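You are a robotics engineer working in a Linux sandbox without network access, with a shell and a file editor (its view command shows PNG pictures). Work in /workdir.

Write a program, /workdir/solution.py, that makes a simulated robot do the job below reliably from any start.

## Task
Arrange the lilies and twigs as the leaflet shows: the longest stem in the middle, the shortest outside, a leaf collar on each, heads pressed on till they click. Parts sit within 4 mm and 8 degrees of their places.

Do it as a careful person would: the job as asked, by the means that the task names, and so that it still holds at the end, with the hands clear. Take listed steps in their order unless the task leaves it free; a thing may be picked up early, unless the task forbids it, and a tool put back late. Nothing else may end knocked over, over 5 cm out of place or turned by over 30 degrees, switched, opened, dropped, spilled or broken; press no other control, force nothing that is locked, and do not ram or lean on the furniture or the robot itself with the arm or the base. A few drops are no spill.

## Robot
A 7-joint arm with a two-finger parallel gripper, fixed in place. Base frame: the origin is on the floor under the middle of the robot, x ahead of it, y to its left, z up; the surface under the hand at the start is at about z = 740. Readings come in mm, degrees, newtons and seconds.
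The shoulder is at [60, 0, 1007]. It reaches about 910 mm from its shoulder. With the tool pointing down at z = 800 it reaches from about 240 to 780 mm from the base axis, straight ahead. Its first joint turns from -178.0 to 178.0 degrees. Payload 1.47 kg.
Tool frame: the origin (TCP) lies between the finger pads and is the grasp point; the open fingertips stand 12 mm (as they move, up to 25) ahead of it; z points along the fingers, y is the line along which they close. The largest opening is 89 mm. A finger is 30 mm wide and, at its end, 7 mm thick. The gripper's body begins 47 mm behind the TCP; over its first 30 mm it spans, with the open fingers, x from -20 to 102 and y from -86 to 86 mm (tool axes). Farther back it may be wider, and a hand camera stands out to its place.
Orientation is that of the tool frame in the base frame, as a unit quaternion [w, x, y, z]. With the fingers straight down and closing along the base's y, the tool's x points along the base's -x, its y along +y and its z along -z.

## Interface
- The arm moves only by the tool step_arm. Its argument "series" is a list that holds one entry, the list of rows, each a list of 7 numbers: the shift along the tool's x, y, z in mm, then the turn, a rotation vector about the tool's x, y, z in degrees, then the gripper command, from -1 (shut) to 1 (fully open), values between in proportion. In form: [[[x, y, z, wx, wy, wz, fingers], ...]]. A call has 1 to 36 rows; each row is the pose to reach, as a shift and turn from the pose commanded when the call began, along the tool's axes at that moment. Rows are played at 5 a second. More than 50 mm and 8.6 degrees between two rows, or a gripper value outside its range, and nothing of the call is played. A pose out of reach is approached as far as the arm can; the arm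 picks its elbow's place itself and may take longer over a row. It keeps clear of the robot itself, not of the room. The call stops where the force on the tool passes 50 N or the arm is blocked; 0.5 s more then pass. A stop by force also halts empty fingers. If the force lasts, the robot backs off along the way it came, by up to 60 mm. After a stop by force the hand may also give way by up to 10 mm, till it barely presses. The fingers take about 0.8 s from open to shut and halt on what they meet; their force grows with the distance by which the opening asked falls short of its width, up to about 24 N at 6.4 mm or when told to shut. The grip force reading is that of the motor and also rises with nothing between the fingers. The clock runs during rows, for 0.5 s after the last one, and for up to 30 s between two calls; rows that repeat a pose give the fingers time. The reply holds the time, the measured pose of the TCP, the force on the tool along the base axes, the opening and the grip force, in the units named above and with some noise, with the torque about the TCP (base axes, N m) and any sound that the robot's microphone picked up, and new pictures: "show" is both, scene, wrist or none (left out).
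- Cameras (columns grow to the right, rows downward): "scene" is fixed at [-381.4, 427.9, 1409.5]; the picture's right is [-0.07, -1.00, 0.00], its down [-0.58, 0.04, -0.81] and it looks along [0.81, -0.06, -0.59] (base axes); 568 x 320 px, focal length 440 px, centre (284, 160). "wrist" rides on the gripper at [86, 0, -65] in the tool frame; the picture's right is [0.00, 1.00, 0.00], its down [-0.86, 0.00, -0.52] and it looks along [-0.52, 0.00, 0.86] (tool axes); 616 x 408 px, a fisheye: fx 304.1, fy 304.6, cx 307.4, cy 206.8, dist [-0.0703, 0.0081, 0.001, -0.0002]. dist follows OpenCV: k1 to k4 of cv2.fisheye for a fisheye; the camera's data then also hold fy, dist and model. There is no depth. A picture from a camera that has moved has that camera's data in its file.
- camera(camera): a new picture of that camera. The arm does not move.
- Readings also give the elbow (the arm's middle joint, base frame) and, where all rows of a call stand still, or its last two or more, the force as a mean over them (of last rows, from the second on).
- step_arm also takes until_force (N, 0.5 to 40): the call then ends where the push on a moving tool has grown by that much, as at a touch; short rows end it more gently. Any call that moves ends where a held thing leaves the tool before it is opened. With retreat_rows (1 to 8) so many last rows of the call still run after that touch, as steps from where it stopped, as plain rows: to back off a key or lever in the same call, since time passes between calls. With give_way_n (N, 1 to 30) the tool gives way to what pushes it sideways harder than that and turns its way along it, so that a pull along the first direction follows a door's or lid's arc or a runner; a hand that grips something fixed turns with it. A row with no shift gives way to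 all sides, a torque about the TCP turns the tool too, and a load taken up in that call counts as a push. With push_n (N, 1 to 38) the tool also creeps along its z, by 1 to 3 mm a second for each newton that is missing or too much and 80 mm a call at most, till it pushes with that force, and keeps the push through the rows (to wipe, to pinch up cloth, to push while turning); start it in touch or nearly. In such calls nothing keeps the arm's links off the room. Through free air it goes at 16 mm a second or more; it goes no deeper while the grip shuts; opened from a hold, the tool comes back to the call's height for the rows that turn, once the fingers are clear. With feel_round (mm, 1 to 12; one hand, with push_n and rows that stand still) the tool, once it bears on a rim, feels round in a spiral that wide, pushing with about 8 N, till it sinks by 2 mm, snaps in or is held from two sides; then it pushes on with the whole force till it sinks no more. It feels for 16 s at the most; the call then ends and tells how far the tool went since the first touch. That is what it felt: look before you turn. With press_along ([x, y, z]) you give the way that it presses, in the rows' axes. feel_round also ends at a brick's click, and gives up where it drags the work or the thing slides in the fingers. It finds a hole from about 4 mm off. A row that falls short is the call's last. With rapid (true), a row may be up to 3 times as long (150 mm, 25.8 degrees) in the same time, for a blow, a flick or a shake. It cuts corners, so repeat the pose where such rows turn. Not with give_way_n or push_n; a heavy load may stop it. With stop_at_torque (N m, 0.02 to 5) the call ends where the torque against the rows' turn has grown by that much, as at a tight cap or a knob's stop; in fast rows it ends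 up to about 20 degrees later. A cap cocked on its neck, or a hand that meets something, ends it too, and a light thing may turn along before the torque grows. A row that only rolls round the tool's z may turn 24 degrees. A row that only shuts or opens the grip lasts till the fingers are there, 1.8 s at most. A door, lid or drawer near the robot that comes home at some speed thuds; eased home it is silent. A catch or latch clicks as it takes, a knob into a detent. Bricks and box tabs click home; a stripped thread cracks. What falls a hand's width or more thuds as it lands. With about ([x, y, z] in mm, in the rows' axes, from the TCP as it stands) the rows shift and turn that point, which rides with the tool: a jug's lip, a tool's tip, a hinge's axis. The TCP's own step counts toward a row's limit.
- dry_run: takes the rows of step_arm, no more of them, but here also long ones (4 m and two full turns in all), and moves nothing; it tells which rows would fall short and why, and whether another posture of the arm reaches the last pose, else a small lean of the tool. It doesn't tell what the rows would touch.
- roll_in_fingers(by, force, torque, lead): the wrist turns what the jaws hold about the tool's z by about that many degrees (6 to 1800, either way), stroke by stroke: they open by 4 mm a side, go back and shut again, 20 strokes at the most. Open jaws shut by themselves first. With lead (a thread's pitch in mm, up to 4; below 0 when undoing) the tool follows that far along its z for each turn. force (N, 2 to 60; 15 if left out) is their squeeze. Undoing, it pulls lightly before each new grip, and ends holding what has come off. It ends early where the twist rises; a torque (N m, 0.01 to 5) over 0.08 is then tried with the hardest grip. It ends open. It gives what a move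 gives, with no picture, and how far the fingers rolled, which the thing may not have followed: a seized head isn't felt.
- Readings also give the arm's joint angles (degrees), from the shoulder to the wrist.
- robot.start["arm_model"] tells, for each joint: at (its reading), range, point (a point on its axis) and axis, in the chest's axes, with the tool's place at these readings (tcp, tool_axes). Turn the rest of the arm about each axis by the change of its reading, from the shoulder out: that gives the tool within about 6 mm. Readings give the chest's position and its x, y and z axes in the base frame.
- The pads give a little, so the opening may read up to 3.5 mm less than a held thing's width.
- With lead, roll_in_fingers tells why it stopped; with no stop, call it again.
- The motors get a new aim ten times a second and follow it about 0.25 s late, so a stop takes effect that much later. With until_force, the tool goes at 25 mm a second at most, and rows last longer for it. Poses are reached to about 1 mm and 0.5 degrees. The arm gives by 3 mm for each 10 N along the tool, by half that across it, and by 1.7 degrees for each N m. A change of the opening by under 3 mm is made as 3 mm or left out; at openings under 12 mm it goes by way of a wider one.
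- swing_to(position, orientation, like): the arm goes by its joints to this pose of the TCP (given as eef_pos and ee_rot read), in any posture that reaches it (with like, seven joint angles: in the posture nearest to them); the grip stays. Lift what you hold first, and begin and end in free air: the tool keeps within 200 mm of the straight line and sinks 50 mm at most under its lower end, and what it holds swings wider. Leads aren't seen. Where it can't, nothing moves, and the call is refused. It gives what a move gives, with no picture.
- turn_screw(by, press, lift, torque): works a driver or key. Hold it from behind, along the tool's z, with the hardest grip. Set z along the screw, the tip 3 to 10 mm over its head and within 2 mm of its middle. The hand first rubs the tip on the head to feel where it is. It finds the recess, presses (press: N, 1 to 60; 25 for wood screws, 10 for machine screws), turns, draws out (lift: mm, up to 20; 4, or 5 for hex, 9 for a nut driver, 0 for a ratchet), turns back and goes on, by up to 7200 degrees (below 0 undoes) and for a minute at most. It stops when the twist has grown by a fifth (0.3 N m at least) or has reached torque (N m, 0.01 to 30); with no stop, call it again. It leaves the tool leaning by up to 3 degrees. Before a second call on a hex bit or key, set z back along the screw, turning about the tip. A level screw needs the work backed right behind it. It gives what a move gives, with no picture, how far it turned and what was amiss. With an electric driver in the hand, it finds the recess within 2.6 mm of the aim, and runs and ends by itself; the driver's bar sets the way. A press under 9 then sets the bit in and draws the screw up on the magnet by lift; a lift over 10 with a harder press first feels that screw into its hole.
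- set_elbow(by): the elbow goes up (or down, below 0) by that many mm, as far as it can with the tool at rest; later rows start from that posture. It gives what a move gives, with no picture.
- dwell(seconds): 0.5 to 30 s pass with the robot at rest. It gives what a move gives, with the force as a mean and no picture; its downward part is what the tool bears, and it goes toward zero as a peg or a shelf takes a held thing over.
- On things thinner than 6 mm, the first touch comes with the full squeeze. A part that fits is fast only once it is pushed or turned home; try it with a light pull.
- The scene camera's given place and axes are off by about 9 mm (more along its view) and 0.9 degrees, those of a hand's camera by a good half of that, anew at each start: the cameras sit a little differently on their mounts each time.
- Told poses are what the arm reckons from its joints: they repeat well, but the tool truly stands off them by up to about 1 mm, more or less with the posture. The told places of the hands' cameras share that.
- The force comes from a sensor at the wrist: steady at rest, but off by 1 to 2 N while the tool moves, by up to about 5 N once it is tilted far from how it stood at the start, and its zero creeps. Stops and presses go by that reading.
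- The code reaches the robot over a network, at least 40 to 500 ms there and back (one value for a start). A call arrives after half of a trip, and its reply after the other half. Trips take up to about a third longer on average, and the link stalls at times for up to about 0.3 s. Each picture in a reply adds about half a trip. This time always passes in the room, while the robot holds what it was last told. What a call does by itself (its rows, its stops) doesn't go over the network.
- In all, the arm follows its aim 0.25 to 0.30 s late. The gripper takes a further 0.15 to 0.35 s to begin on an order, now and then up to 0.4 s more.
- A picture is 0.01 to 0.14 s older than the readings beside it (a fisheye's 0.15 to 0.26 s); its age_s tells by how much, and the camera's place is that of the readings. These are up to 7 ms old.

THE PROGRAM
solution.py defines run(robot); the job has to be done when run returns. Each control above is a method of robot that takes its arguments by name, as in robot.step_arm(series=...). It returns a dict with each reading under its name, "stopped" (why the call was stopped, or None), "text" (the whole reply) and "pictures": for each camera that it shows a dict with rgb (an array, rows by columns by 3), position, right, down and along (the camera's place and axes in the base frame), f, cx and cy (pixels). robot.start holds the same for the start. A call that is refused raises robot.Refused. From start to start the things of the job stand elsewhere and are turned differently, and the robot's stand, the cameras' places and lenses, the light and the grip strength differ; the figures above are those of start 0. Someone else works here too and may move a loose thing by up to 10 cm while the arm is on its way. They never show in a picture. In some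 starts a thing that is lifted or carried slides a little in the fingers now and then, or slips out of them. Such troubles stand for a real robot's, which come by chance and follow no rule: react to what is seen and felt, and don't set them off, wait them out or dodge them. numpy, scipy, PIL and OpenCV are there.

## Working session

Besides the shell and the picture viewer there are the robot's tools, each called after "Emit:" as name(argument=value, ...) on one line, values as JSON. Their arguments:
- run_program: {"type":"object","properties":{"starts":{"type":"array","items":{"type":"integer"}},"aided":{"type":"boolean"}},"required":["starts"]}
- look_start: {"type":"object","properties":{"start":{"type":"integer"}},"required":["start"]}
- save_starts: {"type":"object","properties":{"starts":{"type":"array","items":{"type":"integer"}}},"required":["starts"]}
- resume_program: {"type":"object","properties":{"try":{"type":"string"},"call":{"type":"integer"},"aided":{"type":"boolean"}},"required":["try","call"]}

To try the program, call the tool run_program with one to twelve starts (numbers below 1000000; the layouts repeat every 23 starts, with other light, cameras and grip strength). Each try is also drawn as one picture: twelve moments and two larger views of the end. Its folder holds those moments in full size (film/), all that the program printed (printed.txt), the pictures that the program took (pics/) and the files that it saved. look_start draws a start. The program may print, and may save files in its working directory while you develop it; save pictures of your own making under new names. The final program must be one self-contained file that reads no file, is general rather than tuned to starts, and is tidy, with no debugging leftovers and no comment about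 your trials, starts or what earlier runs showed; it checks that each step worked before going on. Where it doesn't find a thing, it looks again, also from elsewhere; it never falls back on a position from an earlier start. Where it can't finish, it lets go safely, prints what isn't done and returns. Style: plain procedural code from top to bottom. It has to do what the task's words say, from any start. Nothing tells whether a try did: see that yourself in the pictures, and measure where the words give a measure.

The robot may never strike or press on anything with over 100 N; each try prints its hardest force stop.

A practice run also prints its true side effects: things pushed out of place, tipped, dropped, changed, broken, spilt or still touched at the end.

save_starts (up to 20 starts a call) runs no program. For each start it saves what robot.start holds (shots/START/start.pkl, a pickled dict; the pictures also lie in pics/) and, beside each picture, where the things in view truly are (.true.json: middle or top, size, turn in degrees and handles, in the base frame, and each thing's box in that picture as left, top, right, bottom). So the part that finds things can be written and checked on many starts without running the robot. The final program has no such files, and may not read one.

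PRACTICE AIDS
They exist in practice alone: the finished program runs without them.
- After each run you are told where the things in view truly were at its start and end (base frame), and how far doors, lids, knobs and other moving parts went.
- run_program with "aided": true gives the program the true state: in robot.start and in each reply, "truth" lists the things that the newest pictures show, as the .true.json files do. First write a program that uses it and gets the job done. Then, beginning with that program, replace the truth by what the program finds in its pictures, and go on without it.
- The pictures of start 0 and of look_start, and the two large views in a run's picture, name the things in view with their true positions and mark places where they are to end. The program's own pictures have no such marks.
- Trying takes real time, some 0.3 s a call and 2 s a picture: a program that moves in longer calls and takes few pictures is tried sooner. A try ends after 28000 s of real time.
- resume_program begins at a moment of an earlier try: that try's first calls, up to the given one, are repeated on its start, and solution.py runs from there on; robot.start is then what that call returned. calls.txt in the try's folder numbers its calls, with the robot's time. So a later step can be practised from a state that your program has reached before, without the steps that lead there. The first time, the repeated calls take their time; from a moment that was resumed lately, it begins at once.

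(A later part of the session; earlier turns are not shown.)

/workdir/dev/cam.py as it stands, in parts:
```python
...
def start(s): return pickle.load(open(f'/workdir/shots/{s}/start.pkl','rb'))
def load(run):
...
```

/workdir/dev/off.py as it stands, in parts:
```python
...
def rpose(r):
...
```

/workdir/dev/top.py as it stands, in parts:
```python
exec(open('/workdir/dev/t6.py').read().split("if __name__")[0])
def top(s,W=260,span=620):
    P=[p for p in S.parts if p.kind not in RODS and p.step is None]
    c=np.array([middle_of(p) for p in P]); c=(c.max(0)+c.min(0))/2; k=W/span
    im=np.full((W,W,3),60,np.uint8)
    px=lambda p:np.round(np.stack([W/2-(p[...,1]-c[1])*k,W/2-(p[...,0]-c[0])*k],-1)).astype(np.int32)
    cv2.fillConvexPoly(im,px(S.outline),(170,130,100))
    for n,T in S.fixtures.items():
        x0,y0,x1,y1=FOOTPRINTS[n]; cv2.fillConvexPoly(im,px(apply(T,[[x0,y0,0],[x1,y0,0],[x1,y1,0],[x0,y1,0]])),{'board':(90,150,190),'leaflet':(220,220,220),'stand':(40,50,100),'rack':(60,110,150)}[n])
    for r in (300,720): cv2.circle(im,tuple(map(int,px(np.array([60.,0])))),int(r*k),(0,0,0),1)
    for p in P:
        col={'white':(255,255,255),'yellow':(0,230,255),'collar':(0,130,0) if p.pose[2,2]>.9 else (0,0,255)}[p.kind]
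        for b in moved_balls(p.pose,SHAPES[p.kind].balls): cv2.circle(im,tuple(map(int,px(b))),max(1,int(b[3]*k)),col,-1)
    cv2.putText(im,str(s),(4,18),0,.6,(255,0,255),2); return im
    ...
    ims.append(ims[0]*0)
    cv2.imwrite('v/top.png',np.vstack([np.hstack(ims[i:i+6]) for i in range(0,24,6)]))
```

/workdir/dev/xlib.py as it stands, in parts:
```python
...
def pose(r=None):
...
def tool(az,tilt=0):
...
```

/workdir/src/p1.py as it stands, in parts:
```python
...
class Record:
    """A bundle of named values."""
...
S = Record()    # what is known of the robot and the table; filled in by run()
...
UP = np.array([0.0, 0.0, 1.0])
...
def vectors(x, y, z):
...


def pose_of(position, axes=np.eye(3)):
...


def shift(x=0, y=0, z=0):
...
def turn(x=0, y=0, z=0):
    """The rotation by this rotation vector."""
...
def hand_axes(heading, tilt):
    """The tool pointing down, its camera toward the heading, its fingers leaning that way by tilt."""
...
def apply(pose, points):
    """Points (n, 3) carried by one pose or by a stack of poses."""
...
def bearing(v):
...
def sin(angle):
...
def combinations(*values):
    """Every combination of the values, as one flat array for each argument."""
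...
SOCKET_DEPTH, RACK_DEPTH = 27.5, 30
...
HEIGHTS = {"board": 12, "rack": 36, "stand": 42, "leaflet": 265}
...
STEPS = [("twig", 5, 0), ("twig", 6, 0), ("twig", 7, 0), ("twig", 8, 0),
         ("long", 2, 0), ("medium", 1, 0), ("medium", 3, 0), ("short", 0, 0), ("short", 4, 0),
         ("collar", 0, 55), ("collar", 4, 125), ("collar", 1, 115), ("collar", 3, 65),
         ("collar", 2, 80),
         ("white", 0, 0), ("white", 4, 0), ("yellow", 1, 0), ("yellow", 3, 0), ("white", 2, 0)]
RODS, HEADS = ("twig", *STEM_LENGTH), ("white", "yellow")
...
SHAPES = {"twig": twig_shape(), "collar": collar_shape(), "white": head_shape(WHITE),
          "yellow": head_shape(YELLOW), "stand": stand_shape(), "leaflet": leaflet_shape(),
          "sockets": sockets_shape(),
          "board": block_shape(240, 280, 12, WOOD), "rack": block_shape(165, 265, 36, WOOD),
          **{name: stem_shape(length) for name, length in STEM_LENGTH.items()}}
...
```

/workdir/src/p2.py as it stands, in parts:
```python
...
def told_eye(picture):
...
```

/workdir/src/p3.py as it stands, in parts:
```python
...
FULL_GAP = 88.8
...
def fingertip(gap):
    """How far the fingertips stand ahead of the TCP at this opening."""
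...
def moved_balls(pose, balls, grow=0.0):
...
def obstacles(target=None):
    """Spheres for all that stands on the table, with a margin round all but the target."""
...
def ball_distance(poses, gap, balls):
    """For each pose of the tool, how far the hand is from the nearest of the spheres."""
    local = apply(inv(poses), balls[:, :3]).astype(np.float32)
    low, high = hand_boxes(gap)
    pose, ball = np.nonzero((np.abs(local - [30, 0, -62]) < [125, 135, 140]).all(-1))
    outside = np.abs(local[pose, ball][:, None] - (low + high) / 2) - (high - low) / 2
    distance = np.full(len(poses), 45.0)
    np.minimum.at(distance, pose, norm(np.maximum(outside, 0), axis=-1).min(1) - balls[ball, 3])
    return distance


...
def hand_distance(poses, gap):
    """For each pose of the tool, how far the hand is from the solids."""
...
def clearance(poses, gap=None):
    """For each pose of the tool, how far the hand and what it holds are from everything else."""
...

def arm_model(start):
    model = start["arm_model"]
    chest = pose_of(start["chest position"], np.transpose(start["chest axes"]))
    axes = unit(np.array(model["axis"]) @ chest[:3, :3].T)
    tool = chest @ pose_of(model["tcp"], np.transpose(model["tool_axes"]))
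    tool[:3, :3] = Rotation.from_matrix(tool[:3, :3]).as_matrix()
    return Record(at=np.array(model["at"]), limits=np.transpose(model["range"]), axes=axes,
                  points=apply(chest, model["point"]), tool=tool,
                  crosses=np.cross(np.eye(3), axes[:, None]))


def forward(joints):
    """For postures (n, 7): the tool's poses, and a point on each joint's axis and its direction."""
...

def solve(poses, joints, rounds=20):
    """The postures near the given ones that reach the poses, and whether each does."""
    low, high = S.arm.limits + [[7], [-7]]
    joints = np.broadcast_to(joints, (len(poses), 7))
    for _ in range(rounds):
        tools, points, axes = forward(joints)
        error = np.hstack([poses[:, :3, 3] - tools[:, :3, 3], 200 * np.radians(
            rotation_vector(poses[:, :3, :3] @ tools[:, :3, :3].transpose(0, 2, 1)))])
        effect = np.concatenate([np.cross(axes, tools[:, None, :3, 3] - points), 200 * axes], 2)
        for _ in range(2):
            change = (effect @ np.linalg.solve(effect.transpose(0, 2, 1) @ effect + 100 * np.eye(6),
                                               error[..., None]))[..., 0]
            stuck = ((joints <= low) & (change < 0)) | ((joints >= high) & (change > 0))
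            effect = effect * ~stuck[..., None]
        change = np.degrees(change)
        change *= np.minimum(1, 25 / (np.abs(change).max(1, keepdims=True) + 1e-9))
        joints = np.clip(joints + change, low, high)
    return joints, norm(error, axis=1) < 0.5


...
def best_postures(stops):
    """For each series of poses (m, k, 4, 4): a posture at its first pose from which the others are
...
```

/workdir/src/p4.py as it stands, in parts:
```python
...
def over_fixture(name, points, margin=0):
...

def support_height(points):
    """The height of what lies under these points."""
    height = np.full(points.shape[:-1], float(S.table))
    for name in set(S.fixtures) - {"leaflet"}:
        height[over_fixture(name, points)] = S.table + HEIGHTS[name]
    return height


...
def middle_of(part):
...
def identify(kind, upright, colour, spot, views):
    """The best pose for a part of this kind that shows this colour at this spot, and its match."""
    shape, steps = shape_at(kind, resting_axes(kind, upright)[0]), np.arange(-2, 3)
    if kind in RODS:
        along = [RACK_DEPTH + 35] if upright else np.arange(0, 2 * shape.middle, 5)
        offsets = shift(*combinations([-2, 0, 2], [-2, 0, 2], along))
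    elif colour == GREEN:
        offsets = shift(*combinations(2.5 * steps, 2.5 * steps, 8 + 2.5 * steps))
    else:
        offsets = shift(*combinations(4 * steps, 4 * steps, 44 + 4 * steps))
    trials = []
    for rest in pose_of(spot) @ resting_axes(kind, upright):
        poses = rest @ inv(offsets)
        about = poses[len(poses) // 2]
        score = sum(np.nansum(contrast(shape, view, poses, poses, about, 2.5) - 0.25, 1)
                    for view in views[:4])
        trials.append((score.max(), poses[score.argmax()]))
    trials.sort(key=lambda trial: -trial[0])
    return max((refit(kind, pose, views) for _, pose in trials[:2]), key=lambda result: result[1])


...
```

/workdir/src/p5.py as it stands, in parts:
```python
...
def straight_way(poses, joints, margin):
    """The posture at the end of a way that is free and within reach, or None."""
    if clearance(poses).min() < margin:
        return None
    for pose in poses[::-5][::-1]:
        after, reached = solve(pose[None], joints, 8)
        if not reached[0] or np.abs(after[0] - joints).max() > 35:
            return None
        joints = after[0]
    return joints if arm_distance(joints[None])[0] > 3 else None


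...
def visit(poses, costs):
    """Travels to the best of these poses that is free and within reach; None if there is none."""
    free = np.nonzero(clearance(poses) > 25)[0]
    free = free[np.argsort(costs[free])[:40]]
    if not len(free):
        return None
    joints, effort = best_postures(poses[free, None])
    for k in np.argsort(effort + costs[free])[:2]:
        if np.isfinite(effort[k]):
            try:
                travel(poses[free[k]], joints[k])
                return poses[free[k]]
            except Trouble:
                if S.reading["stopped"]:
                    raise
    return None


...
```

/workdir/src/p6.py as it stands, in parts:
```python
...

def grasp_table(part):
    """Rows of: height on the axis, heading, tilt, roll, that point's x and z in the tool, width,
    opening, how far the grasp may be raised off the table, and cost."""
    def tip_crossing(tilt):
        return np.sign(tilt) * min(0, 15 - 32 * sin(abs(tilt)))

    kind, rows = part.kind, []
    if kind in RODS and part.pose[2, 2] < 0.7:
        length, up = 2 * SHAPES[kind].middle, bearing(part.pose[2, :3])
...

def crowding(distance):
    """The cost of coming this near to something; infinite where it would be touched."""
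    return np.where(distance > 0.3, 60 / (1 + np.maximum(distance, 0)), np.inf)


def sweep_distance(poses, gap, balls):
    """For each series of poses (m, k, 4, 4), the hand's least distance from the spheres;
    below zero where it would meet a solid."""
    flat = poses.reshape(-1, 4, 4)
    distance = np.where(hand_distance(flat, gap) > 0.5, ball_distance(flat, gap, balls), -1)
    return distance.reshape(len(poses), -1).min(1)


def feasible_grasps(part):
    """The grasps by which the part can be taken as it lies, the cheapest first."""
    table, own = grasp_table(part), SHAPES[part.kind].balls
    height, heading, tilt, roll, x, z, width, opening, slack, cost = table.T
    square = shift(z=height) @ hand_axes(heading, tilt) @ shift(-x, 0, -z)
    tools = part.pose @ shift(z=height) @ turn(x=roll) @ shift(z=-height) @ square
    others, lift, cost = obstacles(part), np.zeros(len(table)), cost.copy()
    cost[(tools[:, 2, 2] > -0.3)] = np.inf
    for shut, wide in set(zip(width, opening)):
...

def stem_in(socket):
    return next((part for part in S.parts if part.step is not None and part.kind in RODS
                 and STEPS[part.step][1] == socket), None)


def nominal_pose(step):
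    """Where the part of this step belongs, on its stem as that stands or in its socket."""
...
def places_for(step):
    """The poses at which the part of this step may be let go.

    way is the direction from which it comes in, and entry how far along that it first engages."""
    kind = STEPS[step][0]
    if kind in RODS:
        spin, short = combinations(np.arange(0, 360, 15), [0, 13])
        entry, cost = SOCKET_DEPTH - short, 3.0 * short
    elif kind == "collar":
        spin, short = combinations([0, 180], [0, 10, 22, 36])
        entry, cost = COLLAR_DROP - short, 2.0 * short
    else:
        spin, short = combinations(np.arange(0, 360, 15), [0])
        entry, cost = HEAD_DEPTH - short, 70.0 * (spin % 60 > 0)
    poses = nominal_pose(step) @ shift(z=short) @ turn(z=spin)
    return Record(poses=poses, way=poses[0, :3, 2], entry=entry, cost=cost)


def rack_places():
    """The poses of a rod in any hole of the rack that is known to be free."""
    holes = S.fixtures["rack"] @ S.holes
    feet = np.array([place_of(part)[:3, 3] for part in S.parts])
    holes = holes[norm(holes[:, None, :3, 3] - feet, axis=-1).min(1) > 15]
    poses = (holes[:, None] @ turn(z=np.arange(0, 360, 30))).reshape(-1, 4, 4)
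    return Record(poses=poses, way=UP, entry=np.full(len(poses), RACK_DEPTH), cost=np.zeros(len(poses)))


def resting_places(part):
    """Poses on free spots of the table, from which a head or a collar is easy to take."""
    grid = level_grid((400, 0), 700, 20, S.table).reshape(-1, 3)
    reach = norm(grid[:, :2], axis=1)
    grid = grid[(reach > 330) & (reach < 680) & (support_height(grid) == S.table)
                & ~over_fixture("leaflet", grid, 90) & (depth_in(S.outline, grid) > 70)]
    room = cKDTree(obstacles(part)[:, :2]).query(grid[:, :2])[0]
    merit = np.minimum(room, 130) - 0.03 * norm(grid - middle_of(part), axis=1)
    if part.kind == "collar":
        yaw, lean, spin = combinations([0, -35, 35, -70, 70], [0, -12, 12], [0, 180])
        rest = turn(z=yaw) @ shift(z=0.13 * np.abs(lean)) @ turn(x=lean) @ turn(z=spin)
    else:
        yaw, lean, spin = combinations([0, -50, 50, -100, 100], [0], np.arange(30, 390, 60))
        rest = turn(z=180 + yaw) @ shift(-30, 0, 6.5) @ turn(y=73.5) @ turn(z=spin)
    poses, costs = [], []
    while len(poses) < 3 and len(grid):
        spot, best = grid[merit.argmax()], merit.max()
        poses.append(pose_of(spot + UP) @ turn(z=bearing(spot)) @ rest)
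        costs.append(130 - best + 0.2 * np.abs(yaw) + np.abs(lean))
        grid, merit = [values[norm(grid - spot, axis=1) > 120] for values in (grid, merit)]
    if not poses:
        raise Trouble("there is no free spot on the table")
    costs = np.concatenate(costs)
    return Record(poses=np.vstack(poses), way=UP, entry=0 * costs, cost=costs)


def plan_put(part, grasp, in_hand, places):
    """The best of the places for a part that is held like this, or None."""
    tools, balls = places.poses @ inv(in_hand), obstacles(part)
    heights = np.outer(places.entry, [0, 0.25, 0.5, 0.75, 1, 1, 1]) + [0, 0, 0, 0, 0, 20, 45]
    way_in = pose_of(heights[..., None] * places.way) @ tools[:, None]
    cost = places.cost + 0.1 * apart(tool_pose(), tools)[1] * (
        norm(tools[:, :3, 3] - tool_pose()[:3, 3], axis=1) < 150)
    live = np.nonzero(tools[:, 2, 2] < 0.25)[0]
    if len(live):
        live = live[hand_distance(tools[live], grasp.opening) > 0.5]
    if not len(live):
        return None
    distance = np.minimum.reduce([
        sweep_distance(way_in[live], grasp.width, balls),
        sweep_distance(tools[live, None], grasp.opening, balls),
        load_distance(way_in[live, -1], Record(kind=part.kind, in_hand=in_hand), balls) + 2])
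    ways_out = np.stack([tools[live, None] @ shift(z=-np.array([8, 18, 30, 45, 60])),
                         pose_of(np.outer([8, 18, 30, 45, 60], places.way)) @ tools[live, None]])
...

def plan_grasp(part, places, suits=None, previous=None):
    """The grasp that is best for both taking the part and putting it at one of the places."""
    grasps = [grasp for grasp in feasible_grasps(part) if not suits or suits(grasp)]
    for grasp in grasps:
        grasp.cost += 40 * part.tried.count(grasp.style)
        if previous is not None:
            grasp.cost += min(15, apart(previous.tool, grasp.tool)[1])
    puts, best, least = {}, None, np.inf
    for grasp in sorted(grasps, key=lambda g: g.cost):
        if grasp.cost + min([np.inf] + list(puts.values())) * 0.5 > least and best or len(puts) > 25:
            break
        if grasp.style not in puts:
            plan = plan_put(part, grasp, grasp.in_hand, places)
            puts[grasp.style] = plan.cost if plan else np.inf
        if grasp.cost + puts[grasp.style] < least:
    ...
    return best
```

```bash
cd /workdir && cp -r src src_v1 && python - <<'E'
s=open('src/p6.py').read()
a=s.index('def grasp_table(part):'); b=s.index('def crowding(')
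s=s[:a]+'''def hold(height, heading, tilt, x, z, width, opening, cost, contacts, needed=1, roll=0, direct=False):
    """Variants of one way to grip a part, each given by where the hand stands on the part.

    The point at this height of the part's axis lies at x and z in the tool. Of the contacts (each
    across and along the axis from that point), so many have to lie between the pads. A direct
    grasp is fit for putting the part in its place; the others serve to lay it down better."""
    heading, tilt, x, roll, cost, direct = np.broadcast_arrays(heading, tilt, x, roll, cost, direct)
    across, along = np.transpose(contacts)
    return Record(height=height, heading=heading, tilt=tilt, x=x, z=z, roll=roll, width=width,
                  opening=opening, cost=cost.astype(float), contacts=vectors(across, 0, along),
                  needed=needed, direct=direct)


def rod_holds(part):
    length = 2 * SHAPES[part.kind].middle
    if part.pose[2, 2] < 0.7:
        tilt, swerve = combinations([-100, -90, -80, 80, 90, 100], [0, -12, 12])
        heading = bearing(part.pose[2, :3]) + 180 * (tilt > 0) + swerve
        return [hold(height, heading, tilt, 0, 17, 6, 18, abs(swerve) + 30 * (tilt > 0),
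                     [(0, -10), (0, 0), (0, 10)], direct=True)
                for height in ([49] if part.kind == "twig" else [length - 22, length - 34, length - 77])
                if height > 45]
    tilt, side = combinations([0, 12, 24, 35, 45, 55, -12, -24, -35], [90, -90])
    if part.kind != "twig":
        tilt, side = combinations([0, 15, 30, 45, -15, -30], np.arange(0, 360, 15))
    x = np.sign(tilt) * np.minimum(0, 15 - 32 * sin(abs(tilt)))
    if part.kind != "twig":
        return [hold(length - 28, side, tilt, x, 24.4, 6, 24, 0.8 * abs(tilt), [(0, 14)], direct=True)]
    return [hold(182 - 17 * pair, 131.25 - 137.5 * pair + side, tilt, x, 24.4, 6.7, 30,
                 0.8 * abs(tilt) + 10 * pair, [(0, 14)], direct=True) for pair in range(3)]


def collar_holds():
    """Across the tube and the leaves' edges, across the leaves' tips, and by the tube's foot."""
    heading, tilt, roll, x = combinations([0, 180], np.arange(-60, 61, 15), [0, -15, 15, -28, 28],
                                          [0, -5, 5, -10, 10])
    flat = hold(12, heading, tilt, x, 13, 14.2, 25, 0.7 * abs(tilt) + 1.4 * abs(roll) + 0.4 * abs(x),
                [(0, -9), (0, -6), (0, -3), (0, 0), (0, 2), (-18, 9), (18, 9), (-21, 11), (21, 11)],
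                needed=3, roll=roll, direct=True)
    heading, tilt, x = combinations([90, -90], np.arange(-180, 180, 15), [0, -6, 6, -10, 10])
    tips = hold(28.3, heading, tilt, x, 3, 83.5, FULL_GAP, 50 + 0.5 * abs(x), [(0, 0)])
    heading, tilt, x = combinations([90, -90], [-120, -105, -90, -75, 75, 90, 105, 120], [-11, 11])
    return [flat, tips, hold(4, heading, tilt, x, 17, 14, 21, 90, [(0, -2)])]


def head_holds():
    """Across two petal tips, across two pairs of them, by the cup, and by the tube."""
    heading, tilt = combinations(np.arange(0, 360, 60), [-25, -35, -45, -55, -65, -75, -90, -105, -120,
                                                         -12, 0, 20, 40, 60, 75, 90, 105, 120])
    cost, direct = 0.5 * abs(tilt + 45), (tilt > -80) & (tilt < -20)
    tips = hold(61.5, heading + 30, tilt, 0, 12, 56, 68, cost, [(0, 0)], direct=direct)
    pairs = hold(61.5, heading, tilt, 0, 6, 49.6, 62, cost + 10, [(-12, 0), (12, 0)], 2, direct=direct)
    heading, tilt, x = combinations(np.arange(0, 360, 15), np.arange(-135, 150, 15), [0, -6, 6])
    cup = hold(30, heading, tilt, x, 12, 32.5, 48, 45, [(0, 7)])
    heading, tilt, x = combinations(np.arange(0, 360, 15), np.arange(-165, 181, 30), [-9, 9])
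    return [tips, pairs, cup, hold(9, heading, tilt, x, 17, 13.6, 25, 90, [(0, 2)])]


'''+s[b:]
a=s.index('def feasible_grasps(part):'); b=s.index('def stem_in(')
s=s[:a]+'''def free_grasps(part, way, direct):
    """The variants of a hold that grip the part well where it lies and touch nothing else."""
    own, others, pivot = SHAPES[part.kind].balls, obstacles(part), shift(z=way.height)
    square = pivot @ hand_axes(way.heading, way.tilt) @ shift(-way.x, 0, -way.z)
    tools = part.pose @ pivot @ turn(x=way.roll) @ inv(pivot) @ square
    tips = apply(tools, np.vstack([vectors(*combinations(
        [-15, 0, 15], [-gap / 2 - 6.5, -gap / 2, gap / 2, gap / 2 + 6.5], [fingertip(gap)]))
        for gap in (way.width, way.opening)]))
    lift = np.maximum(0, 0.9 + (support_height(tips, 2) - tips[..., 2]).max(1))
    tools = shift(z=lift) @ tools
    gripped = inv(pivot @ turn(x=-way.roll) @ inv(pivot) @ inv(part.pose) @ tools)
    pivots = pivot @ turn(z=way.heading)
    x, _, z = np.moveaxis(apply(gripped @ pivots, way.contacts), -1, 0)
    depth = fingertip(way.width) - z
    cover = np.sort(np.minimum(15 - abs(x), np.minimum(depth, 37 - depth)))[:, -way.needed]
    live = np.nonzero((cover > (1.2 if part.kind in RODS else 2.5)) & (tools[:, 2, 2] < -0.3)
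                      & (way.direct | (not direct)) & within_reach(tools))[0]
    live = live[ball_distance(inv(gripped[live]), way.width + 1, own) > -1.5]
    if not len(live):
        return []
    way_in = tools[live, None] @ shift(z=-np.array([0, 8, 18, 30, 45, 70]))
    way_up = shift(z=np.array([0, 15, 35, 60])) @ tools[live, None]
    cost = way.cost[live] + 60 / cover[live] + crowding(np.minimum.reduce([
        sweep_distance(way_in, way.opening, np.vstack([others, moved_balls(part.pose, own, -1)])),
        sweep_distance(way_up, way.width, others),
        sweep_distance(tools[live, None], (way.width + way.opening) / 2, others)]))
    gripped[:, 1, 3] -= (gripped @ pivot)[:, 1, 3]
    return [Record(tool=tools[k], cost=total, width=way.width, opening=way.opening, pivot=pivots[k],
                   in_hand=gripped[k], style=(way.height, way.tilt[k], way.x[k], round(lift[k] / 4)))
            for k, total in zip(live, cost) if np.isfinite(total)]


def feasible_grasps(part, direct):
    """The grasps by which the arm can take the part as it lies."""
    ways = rod_holds(part) if part.kind in RODS else head_holds() if part.kind in HEADS else collar_holds()
    grasps = [grasp for way in ways if way.direct.any() or not direct
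              for grasp in sorted(free_grasps(part, way, direct), key=lambda g: g.cost)[:60]]
    if not grasps:
        return []
    tools = np.array([grasp.tool for grasp in grasps])
    stops = np.stack([tools @ shift(z=-70), tools, shift(z=55) @ tools], 1)
    for grasp, joints, effort in zip(grasps, *best_postures(stops)):
        grasp.joints, grasp.cost = joints, grasp.cost + effort
    return [grasp for grasp in grasps if np.isfinite(grasp.cost)]


'''+s[b:]
s=s.replace('''def plan_grasp(part, places, suits=None, previous=None):''','''def plan_grasp(part, places, previous=None):''')
s=s.replace('''    grasps = [grasp for grasp in feasible_grasps(part) if not suits or suits(grasp)]
''','''    grasps = feasible_grasps(part, places.direct)
''')
s=s.replace("return Record(poses=poses, way=poses[0, :3, 2], entry=entry, cost=cost)","return Record(poses=poses, way=poses[0, :3, 2], entry=entry, cost=cost, direct=True)")
s=s.replace('''    poses = (holes[:, None] @ turn(z=np.arange(0, 360, 30))).reshape(-1, 4, 4)
    return Record(poses=poses, way=UP, entry=np.full(len(poses), RACK_DEPTH), cost=np.zeros(len(poses)))
''','''    hole, spin, short = combinations(np.arange(len(holes)), np.arange(0, 360, 30), [0, 14])
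    return Record(poses=holes[hole] @ shift(z=short) @ turn(z=spin), way=UP, entry=RACK_DEPTH - short,
                  cost=2.0 * short, direct=False)
''')
s=s.replace('''        yaw, lean, spin = combinations([0, -35, 35, -70, 70], [0, -12, 12], [0, 180])
        rest = turn(z=yaw) @ shift(z=0.13 * np.abs(lean)) @ turn(x=lean) @ turn(z=spin)
''','''        yaw, lean, spin = combinations([0, -45, 45, 90], [0, -10, 10, -88, 88], [0, 180])
        rest = turn(z=yaw) @ shift(z=7.2 * abs(sin(lean))) @ turn(x=lean) @ turn(z=spin)
''')
s=s.replace("return Record(poses=np.vstack(poses), way=UP, entry=0 * costs, cost=costs)","return Record(poses=np.vstack(poses), way=UP, entry=0 * costs, cost=costs, direct=False)")
s=s.replace("costs.append(130 - best + 0.2 * np.abs(yaw) + np.abs(lean))","costs.append(130 - best + 0.2 * abs(yaw) + 2.5 * abs(lean))")
s=s.replace("live = np.nonzero(tools[:, 2, 2] < 0.25)[0]","live = np.nonzero((tools[:, 2, 2] < 0.25) & within_reach(tools))[0]")
s=s.replace("live = live[hand_distance(tools[live], grasp.opening) > 0.5]","live = live[hand_distance(tools[live], grasp.opening) > 0.3]")
s=s.replace("distance = np.where(hand_distance(flat, gap) > 0.5,","distance = np.where(hand_distance(flat, gap) > 0.3,")
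open('src/p6.py','w').write(s)

s=open('src/p3.py').read()
s=s.replace('''def solve(poses, joints, rounds=20):
    """The postures near the given ones that reach the poses, and whether each does."""
    low, high = S.arm.limits + [[7], [-7]]
''','''def within_reach(poses):
    """Whether the wrist would be near enough to the shoulder at these poses of the tool."""
    x, y, z = np.moveaxis(apply(inv(poses), S.arm.points[1:2])[:, 0], -1, 0)
    return np.hypot(np.hypot(x, y) - WRIST_ASIDE, z + WRIST_BEHIND) < ARM_SPAN


def solve(poses, joints, rounds, margin=7):
    """The postures near the given ones that reach the poses, and whether each does."""
    low, high = S.arm.limits + [[margin], [-margin]]
''')
s=s.replace('''def arm_model(start):''','''WRIST_ASIDE, WRIST_BEHIND, ARM_SPAN = 76, 269, 643


def arm_model(start):''')
s=s.replace('''    pose, ball = np.nonzero((np.abs(local''','''    pose, ball = np.nonzero((np.abs(local''')
open('src/p3.py','w').write(s)

s=open('src/p4.py').read()
s=s.replace('''def support_height(points):''','''def support_height(points, margin=0):''').replace("height[over_fixture(name, points)] = S.table + HEIGHTS[name]","height[over_fixture(name, points, margin)] = S.table + HEIGHTS[name]")
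open('src/p4.py','w').write(s)
s=open('src/p5.py').read()
s=s.replace("after, reached = solve(pose[None], joints, 8)\n        if not reached[0]","after, reached = solve(pose[None], joints, 8, margin=0)\n        if not reached[0]")
s=s.replace("free = np.nonzero(clearance(poses) > 25)[0]","free = np.nonzero((clearance(poses) > 25) & within_reach(poses))[0]")
open('src/p5.py','w').write(s)
E
cat > dev/t6.py <<'E'
exec(open('/workdir/dev/off.py').read())
from cam import start
def fake(s):
    st=start(s); S.arm=arm_model(st); S.reading=st; S.gap=88.8; S.table=740; S.camera=inv(rpose(st))@told_eye(st['pictures']['wrist'])
    S.fixtures,S.parts,S.outline=pickle.load(open(f'/workdir/dev/world{s}.pkl','rb'))
    S.holes=np.array([inv(S.fixtures["rack"])@p.pose for p in S.parts if p.kind in RODS])
    for p in S.parts:
        p.tried=[]; p.failures=0
        if p.kind not in RODS:   # settle on the support
            if p.kind=='collar' and p.pose[2,2]>.9: p.pose=pose_of(p.pose[:3,3])@turn(z=bearing(p.pose[:3,0]))
            b=moved_balls(p.pose,SHAPES[p.kind].balls); h=(b[:,2]-b[:,3]-support_height(b[:,:3],-3)).min()
            p.pose=shift(z=-h-(1 if p.kind=='collar' and p.pose[2,2]>.9 else 0.5))@p.pose
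if __name__=='__main__':
  for s in map(int,sys.argv[1:]):
    fake(s); out=[]; t=time.time()
    for step,(kind,sock,_) in enumerate(STEPS):
        c=sorted([p for p in S.parts if p.kind==kind and p.step is None],key=lambda p:norm(middle_of(p)[:2]))
        pl=places_for(step)
        for p in c:
            g=plan_grasp(p,pl)
            if g: break
        if g:
            pp=plan_put(p,g,g.in_hand,pl); tag='%s%+d:%.0f+%.0f'%(kind[0],g.style[1],g.cost,pp.cost)
            if kind=='collar' and pp.entry<50: tag+='(e%.0f)'%pp.entry
            if g.cost+pp.cost<110 or kind in RODS and g.cost+pp.cost<150: tag='.'
        else:
            for p in c:
                g=plan_grasp(p,resting_places(p)) if kind not in RODS else None
                if g: break
            tag='%s:%s r%.0f'%(kind[0],'RELOC%+d w%.0f c%.0f'%(g.style[1],g.width,g.cost) if g else 'NONE!',norm(middle_of(p)[:2]))
        out.append(tag); p.pose=inv(S.fixtures['stand'])@nominal_pose(step); p.step=step
    print(s,' '.join(out),'t%.0f'%(time.time()-t),flush=True)
E
python - <<'E'
exec(open('/workdir/dev/t6.py').read().split("if __name__")[0])
fake(0); q=np.array([[0,70,0,5,0,20,0.]]); T,P,A=forward(q); print(apply(inv(T[0]),P[0]), S.arm.points)
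qs=np.random.default_rng(0).uniform([-90,-30,-60,0,-90,-30,-100],[90,100,60,40,90,120,100],(5000,7)); T,P,A=forward(qs)
x,y,z=np.moveaxis(apply(inv(T),S.arm.points[1:2])[:,0],-1,0); print(np.percentile(np.hypot(np.hypot(x,y)-76,z+269),[50,90,99,100]))
E
export OMP_NUM_THREADS=1; (python dev/t6.py 0 1 2 3 4 5 6 7 8 9 10 11 > v/a.txt 2>&1 &  python dev/t6.py 12 13 14 15 16 17 18 19 20 21 22 > v/b.txt 2>&1; wait); cat v/a.txt v/b.txt
```

```text
[[-342.23    0.01 -829.89]
 [-342.23    0.01 -829.89]
 [-218.4    -0.03 -564.37]
 [-265.98    0.   -542.11]
 [ -76.01   -0.01 -246.79]
 [ -76.01   -0.01 -246.79]
 [   0.01    0.   -149.8 ]] [[  59.8    -0.11 1007.1 ]
 [  59.8    -0.11 1007.1 ]
 [  17.99  -58.2  1291.2 ]
 [  61.29  -31.01 1303.2 ]
 [ 351.23  163.73 1267.  ]
 [ 351.23  163.73 1267.  ]
 [ 413.44  207.42 1170.  ]]
[631.44 653.63 661.46 664.08]
0 . . . . . . . . . . . . . c:RELOC-15 w84 c90 r688 . w:RELOC-75 w32 c82 r422 . . w:RELOC+90 w32 c68 r832 t32
1 . . . . . . . . . . . . . c:RELOC+0 w84 c78 r711 . . y-75:112+36 . . t39
2 . . . . . . . . . . . c:RELOC-30 w84 c80 r613 c:RELOC-75 w14 c136 r628 c:RELOC+30 w84 c76 r872 w-45:44+80 . . y:RELOC+75 w32 c62 r789 w:RELOC+135 w14 c130 r887 t28
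3 . . . . . . . . . . . . . c:NONE! r717 . w:RELOC-105 w56 c59 r796 . y:RELOC-90 w56 c65 r783 w:RELOC-105 w56 c67 r852 t21
4 . . . . . . . . . . . . . . w-75:129+7 . . . . t29
5 . . . . . . . . . c+15:42+97 . . . . . . . y:RELOC-90 w56 c57 r715 . t27
6 . . . . . . . . . . . . . c:NONE! r704 . w:RELOC-60 w32 c75 r583 . . . t30
7 . . . . . . . . . . . c+15:77+39 c+60:134+67 c:NONE! r766 . . . y:RELOC-105 w56 c60 r808 . t23
8 . . . . . . . . . . c-15:42+88 . . c:NONE! r558 . . . . . t27
9 . . . . . . . . . . . . . c:RELOC-15 w84 c77 r554 . . . y:RELOC-90 w32 c70 r446 w:NONE! r874 t27
10 . . . . . . . . . . . . . . w-25:110+10 . . . . t23
11 . . . . . . . . . . . . . . . . . y:RELOC-105 w56 c70 r790 . t28
12 . . . . . . . . . . . . . . . . . . . t28
13 . . . . . . . . . . c+15:36+75 . . c:RELOC+0 w84 c78 r623 . . . y:NONE! r818 . t32
14 . . . . . . . . . . . . c+45:63+63 . . . . . . t24
15 . . . . . . . . . . c+15:69+53 . c+15:66+49 c:RELOC+0 w84 c78 r576 . . . . . t27
16 . . . . . . . . . . . . . c:RELOC-30 w84 c77 r493 . . . y:RELOC-90 w56 c54 r697 . t25
17 . . . . . . . . . . . . . . . . . y-65:32+106 w:RELOC-75 w56 c39 r713 t22
18 . . . . . . . . . . c:RELOC+15 w84 c128 r451 . c:RELOC+15 w84 c77 r842 c:RELOC+30 w84 c77 r847 . . . . . t35
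19 . . . . . . . . . . . . c:RELOC+0 w84 c77 r720 c:NONE! r675 . . . . w:RELOC-105 w56 c74 r760 t39
20 . . . . . . . . . . . . . c:RELOC+0 w84 c78 r519 . . . y:NONE! r804 . t28
21 . . . . . . . . . . . . . c:RELOC+75 w84 c145 r458 . . . . w:NONE! r440 t28
22 . . . . . . . . . . . . . . . . . . w:RELOC-90 w56 c45 r813 t26
```

```bash
cd /workdir && python - <<'E'
s=open('src/p3.py').read()
s=s.replace('''WRIST_ASIDE, WRIST_BEHIND, ARM_SPAN = 76, 269, 643


''','')
s=s.replace('''    x, y, z = np.moveaxis(apply(inv(poses), S.arm.points[1:2])[:, 0], -1, 0)
    return np.hypot(np.hypot(x, y) - WRIST_ASIDE, z + WRIST_BEHIND) < ARM_SPAN
''','''    shoulder, elbow, wrist = S.arm.points[[1, 3, 5]]
    x, y, z = apply(inv(poses), [shoulder])[:, 0].T
    wx, wy, wz = apply(inv(S.arm.tool), [wrist])[0]
    span = norm(elbow - shoulder) + norm(wrist - elbow)
    return np.hypot(np.hypot(x, y) - np.hypot(wx, wy), z - wz) < span - 3
''')
open('src/p3.py','w').write(s)
s=open('src/p6.py').read()
s=s.replace("[0, -5, 5, -10, 10])\n    flat","[0, -6, 6, -11, 11, -17, 17])\n    flat")
s=s.replace("[(0, -9), (0, -6), (0, -3), (0, 0), (0, 2), (-18, 9), (18, 9), (-21, 11), (21, 11)],","[(0, -9), (0, -6), (0, -3), (0, 0), (0, 2), (-17, 8), (17, 8), (-20, 10), (20, 10),\n                 (-22, 12), (22, 12)],")
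open('src/p6.py','w').write(s)
E
cat > dev/t14.py <<'E'
exec(open('/workdir/dev/top.py').read().split("if __name__")[0].replace("span=620","span=620,c=None").replace("c=np.array([middle_of(p) for p in P]); c=(c.max(0)+c.min(0))/2;",""))
ims=[]
for a in sys.argv[1:]:
    s,r=map(int,a.split(':')); fake(s)
    p=min([p for p in S.parts if p.kind not in RODS],key=lambda p:abs(norm(middle_of(p)[:2])-r))
    S.parts=[o for o in S.parts if o is p or (o.kind in HEADS and p.kind=='collar')]
    ways=head_holds() if p.kind in HEADS else collar_holds()
    print(a,p.kind,middle_of(p),p.pose[:3,2],[len(free_grasps(p,w,False)) for w in ways],len(feasible_grasps(p,False)),len(feasible_grasps(p,True)))
    ims.append(top(s,260,300,middle_of(p)))
while len(ims)%5: ims.append(ims[0]*0)
cv2.imwrite('v/top.png',np.vstack([np.hstack(ims[i:i+5]) for i in range(0,len(ims),5)]))
E
export OMP_NUM_THREADS=1; python dev/t14.py 3:717 6:704 7:766 8:558 19:675 9:874 13:818 20:804 21:440 2:887
```

```text
Traceback (most recent call last):
  File "/workdir/dev/t14.py", line 1, in <module>
    exec(open('/workdir/dev/top.py').read().split("if __name__")[0].replace("span=620","span=620,c=None").replace("c=np.array([middle_of(p) for p in P]); c=(c.max(0)+c.min(0))/2;",""))
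    ~~~~^^^^^^^^^^^^^^^^^^^^^^^^^^^^^^^^^^^^^^^^^^^^^^^^^^^^^^^^^^^^^^^^^^^^^^^^^^^^^^^^^^^^^^^^^^^^^^^^^^^^^^^^^^^^^^^^^^^^^^^^^^^^^^^^^^^^^^^^^^^^^^^^^^^^^^^^^^^^^^^^^^^^^^^^^^^^^^^^
  File "<string>", line 1
    exec(open('/workdir/dev/t6.py').read().split("
                                                 ^
SyntaxError: unterminated string literal (detected at line 1)
```

View /workdir/v/top.png

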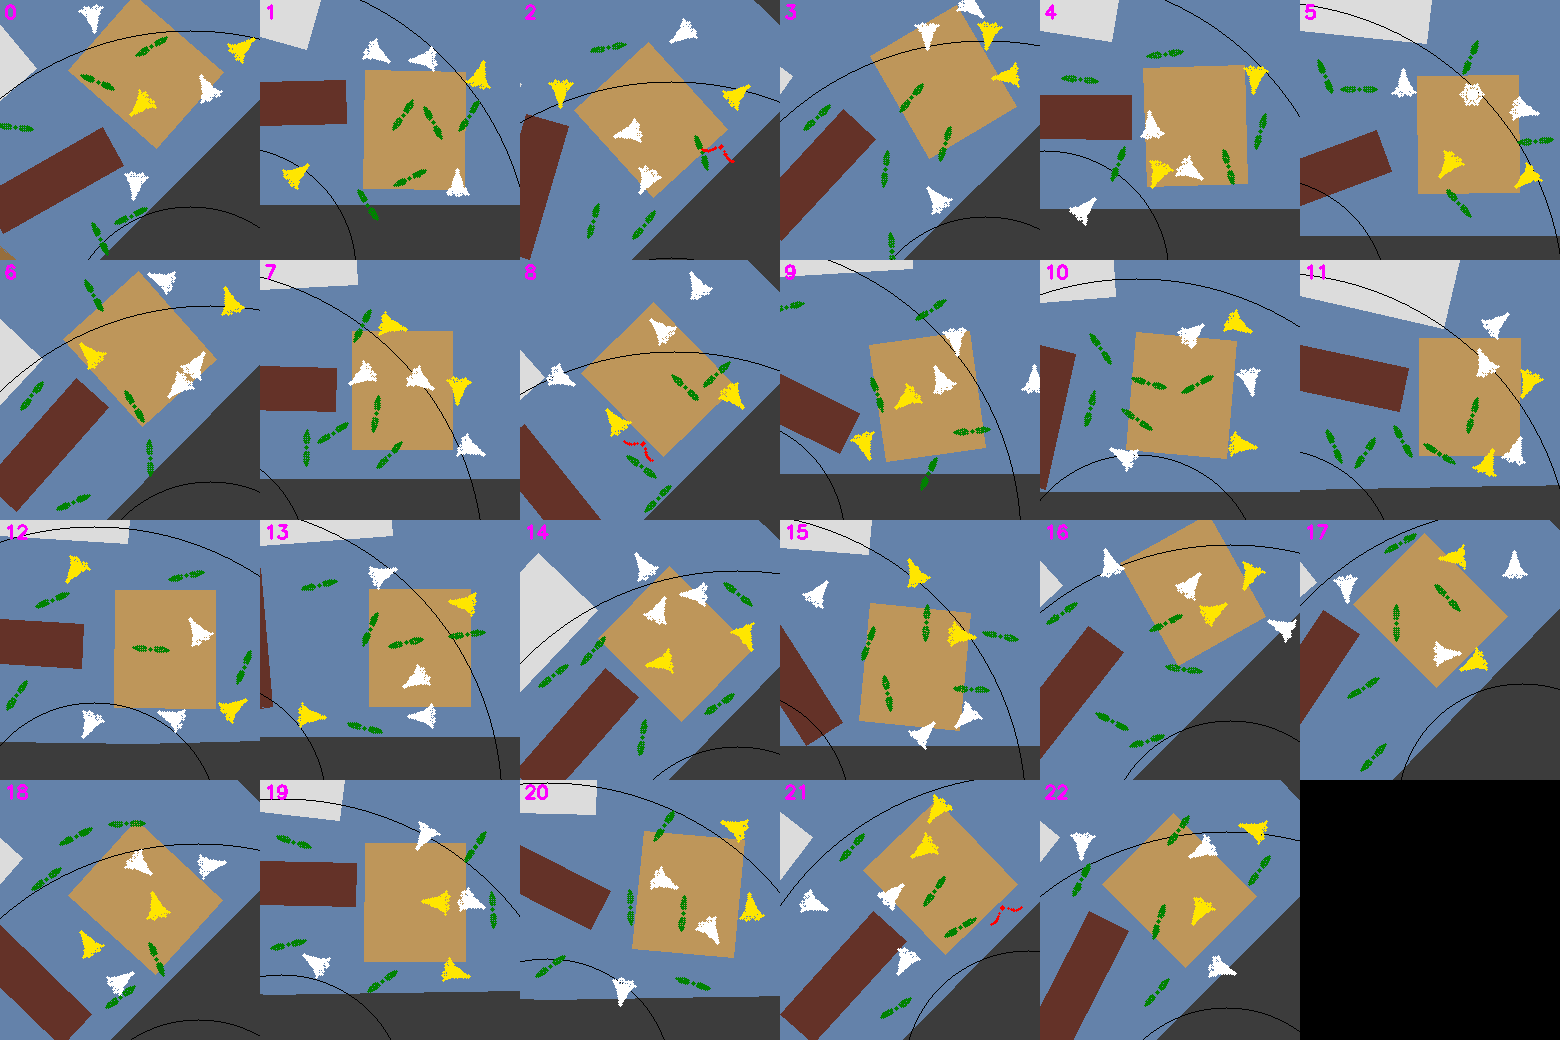

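```bash
cd /workdir && sed -i "s/^exec(open('\/workdir\/dev\/t6.py').read().split(\"if __name__\")\[0\])/exec(open('\/workdir\/dev\/t6.py').read().split('if __'+'name')[0])/" dev/top.py && export OMP_NUM_THREADS=1; python dev/t14.py 3:717 6:704 7:766 8:558 19:675 9:874 13:818 20:804 21:440 2:887
```

```text
Traceback (most recent call last):
  File "/workdir/dev/t14.py", line 1, in <module>
    exec(open('/workdir/dev/top.py').read().split("if __name__")[0].replace("span=620","span=620,c=None").replace("c=np.array([middle_of(p) for p in P]); c=(c.max(0)+c.min(0))/2;",""))
    ~~~~^^^^^^^^^^^^^^^^^^^^^^^^^^^^^^^^^^^^^^^^^^^^^^^^^^^^^^^^^^^^^^^^^^^^^^^^^^^^^^^^^^^^^^^^^^^^^^^^^^^^^^^^^^^^^^^^^^^^^^^^^^^^^^^^^^^^^^^^^^^^^^^^^^^^^^^^^^^^^^^^^^^^^^^^^^^^^^^^
  File "<string>", line 4
    k=W/span
IndentationError: unexpected indent
```

```bash
cd /workdir && sed -i 's/c=(c.max(0)+c.min(0))\/2;",""))/c=(c.max(0)+c.min(0))\/2; ",""))/' dev/t14.py && export OMP_NUM_THREADS=1; python dev/t14.py 3:717 6:704 7:766 8:558 19:675 9:874 13:818 20:804 21:440 2:887
```

```text
3:717 collar [594.13 401.2  752.  ] [0. 0. 1.] [0, 19, 0] 19 0
6:704 collar [561.54 425.14 752.  ] [0. 0. 1.] [75, 23, 0] 81 60
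7:766 collar [ 635.62 -426.74  752.  ] [0. 0. 1.] [31, 43, 0] 71 31
8:558 collar [552.69  77.71 747.67] [-0.81  0.58  0.1 ] [4, 0, 0] 4 4
19:675 collar [674.42 -31.   752.  ] [0. 0. 1.] [100, 25, 0] 85 60
9:874 white [ 450.62 -749.01  754.16] [-0.95  0.01  0.31] [0, 0, 0, 0] 0 0
13:818 yellow [ 538.02 -616.4   764.56] [-0.1  -0.97  0.21] [0, 0, 7, 2] 9 0
20:804 yellow [ 674.23 -437.3   754.36] [-0.38 -0.87  0.32] [0, 0, 0, 1] 0 0
21:440 white [323.08 298.16 754.67] [ 0.83 -0.45  0.32] [0, 0, 0, 4] 4 0
2:887 white [886.92 -19.64 755.59] [ 0.56 -0.78  0.28] [0, 0, 3, 1] 4 0
```

```bash
cd /workdir && python - <<'E'
s=open('src/p6.py').read()
s=s.replace('''    lift = np.maximum(0, 0.9 + (support_height(tips, 2) - tips[..., 2]).max(1))
    tools = shift(z=lift) @ tools
''','''    lift = np.maximum(0, 0.9 + (support_height(tips, 2) - tips[..., 2]).max(1))
    upward = tools[:, 2, :3] * [1, 0, 1]
    tools = tools @ pose_of(upward * (lift / (norm(upward, axis=1) ** 2 + 1e-6))[:, None])
''')
s=s.replace('''    gripped[:, 1, 3] -= (gripped @ pivot)[:, 1, 3]
''','')
s=s.replace('''    """Across two petal tips, across two pairs of them, by the cup, and by the tube."""''','''    """Across two opposite petal tips, two pairs of them or any two, by the cup, and by the tube."""''')
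s=s.replace('''    heading, tilt, x = combinations(np.arange(0, 360, 15), np.arange(-135, 150, 15), [0, -6, 6])
    cup''','''    heading, tilt, swerve = combinations(np.arange(0, 360, 60), np.arange(-135, 150, 15), [0, -15, 15])
    rim = hold(61.5, heading + swerve, tilt, 0, 6, 49.6, 62, 40 + abs(swerve), [(-13.7, 0), (13.7, 0)])
    heading, tilt, x = combinations(np.arange(0, 360, 15), np.arange(-135, 150, 15), [0, -6, 6])
    cup''')
s=s.replace("return [tips, pairs, cup,","return [tips, pairs, rim, cup,")
s=s.replace("shift(z=7.2 * abs(sin(lean)))","shift(z=3 + 7.2 * abs(sin(lean)))").replace("shift(-30, 0, 6.5)","shift(-30, 0, 15)").replace("pose_of(spot + UP)","pose_of(spot)")
open('src/p6.py','w').write(s)
E
export OMP_NUM_THREADS=1; (python dev/t6.py 0 1 2 3 4 5 6 7 8 9 10 11 > v/a.txt 2>&1 &  python dev/t6.py 12 13 14 15 16 17 18 19 20 21 22 > v/b.txt 2>&1; wait); cat v/a.txt v/b.txt | sed 's/\. //g'
```

```text
0 c:RELOC-15 w84 c90 r688 w:RELOC-75 w32 c82 r422 w:RELOC-105 w50 c66 r832 t41
1 y-75:112+36 t34
2 c:RELOC-30 w84 c80 r613 c:RELOC-30 w14 c129 r628 w-55:50+81 y:RELOC+90 w50 c59 r789 w:RELOC-105 w50 c59 r887 t32
3 c:NONE! r717 w:RELOC+90 w50 c56 r796 y:RELOC-105 w50 c66 r783 w:RELOC+90 w50 c65 r852 t35
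4 w-75:129+7 t41
5 c+15:39+90 y:RELOC-90 w56 c57 r715 t34
6 c:NONE! r704 w:RELOC+45 w50 c71 r583 t41
7 y:RELOC-105 w56 c60 r808 t29
8 c-15:38+89 c:NONE! r558 t31
9 y:RELOC-105 w50 c65 r446 w:RELOC-60 w50 c57 r874 t36
10 w-25:112+10 t40
11 y:RELOC-105 w56 c70 r790 t37
12 t35
13 c+15:53+92 y:RELOC-90 w32 c74 r818 t34
14 t33
15 t30
16 y:RELOC-90 w56 c54 r697 t31
17 y-65:32+106 w:RELOC-75 w56 c39 r713 t30
18 c+15:155+28 c:RELOC-15 w14 c36 r512 c-15:121+21 t27
19 c:NONE! r675 w:RELOC-105 w50 c66 r760 t44
20 y:RELOC-75 w50 c65 r804 t31
21 c:RELOC+75 w84 c143 r458 w:RELOC-90 w50 c166 r440 t38
22 w:RELOC-90 w32 c64 r813 t36
```

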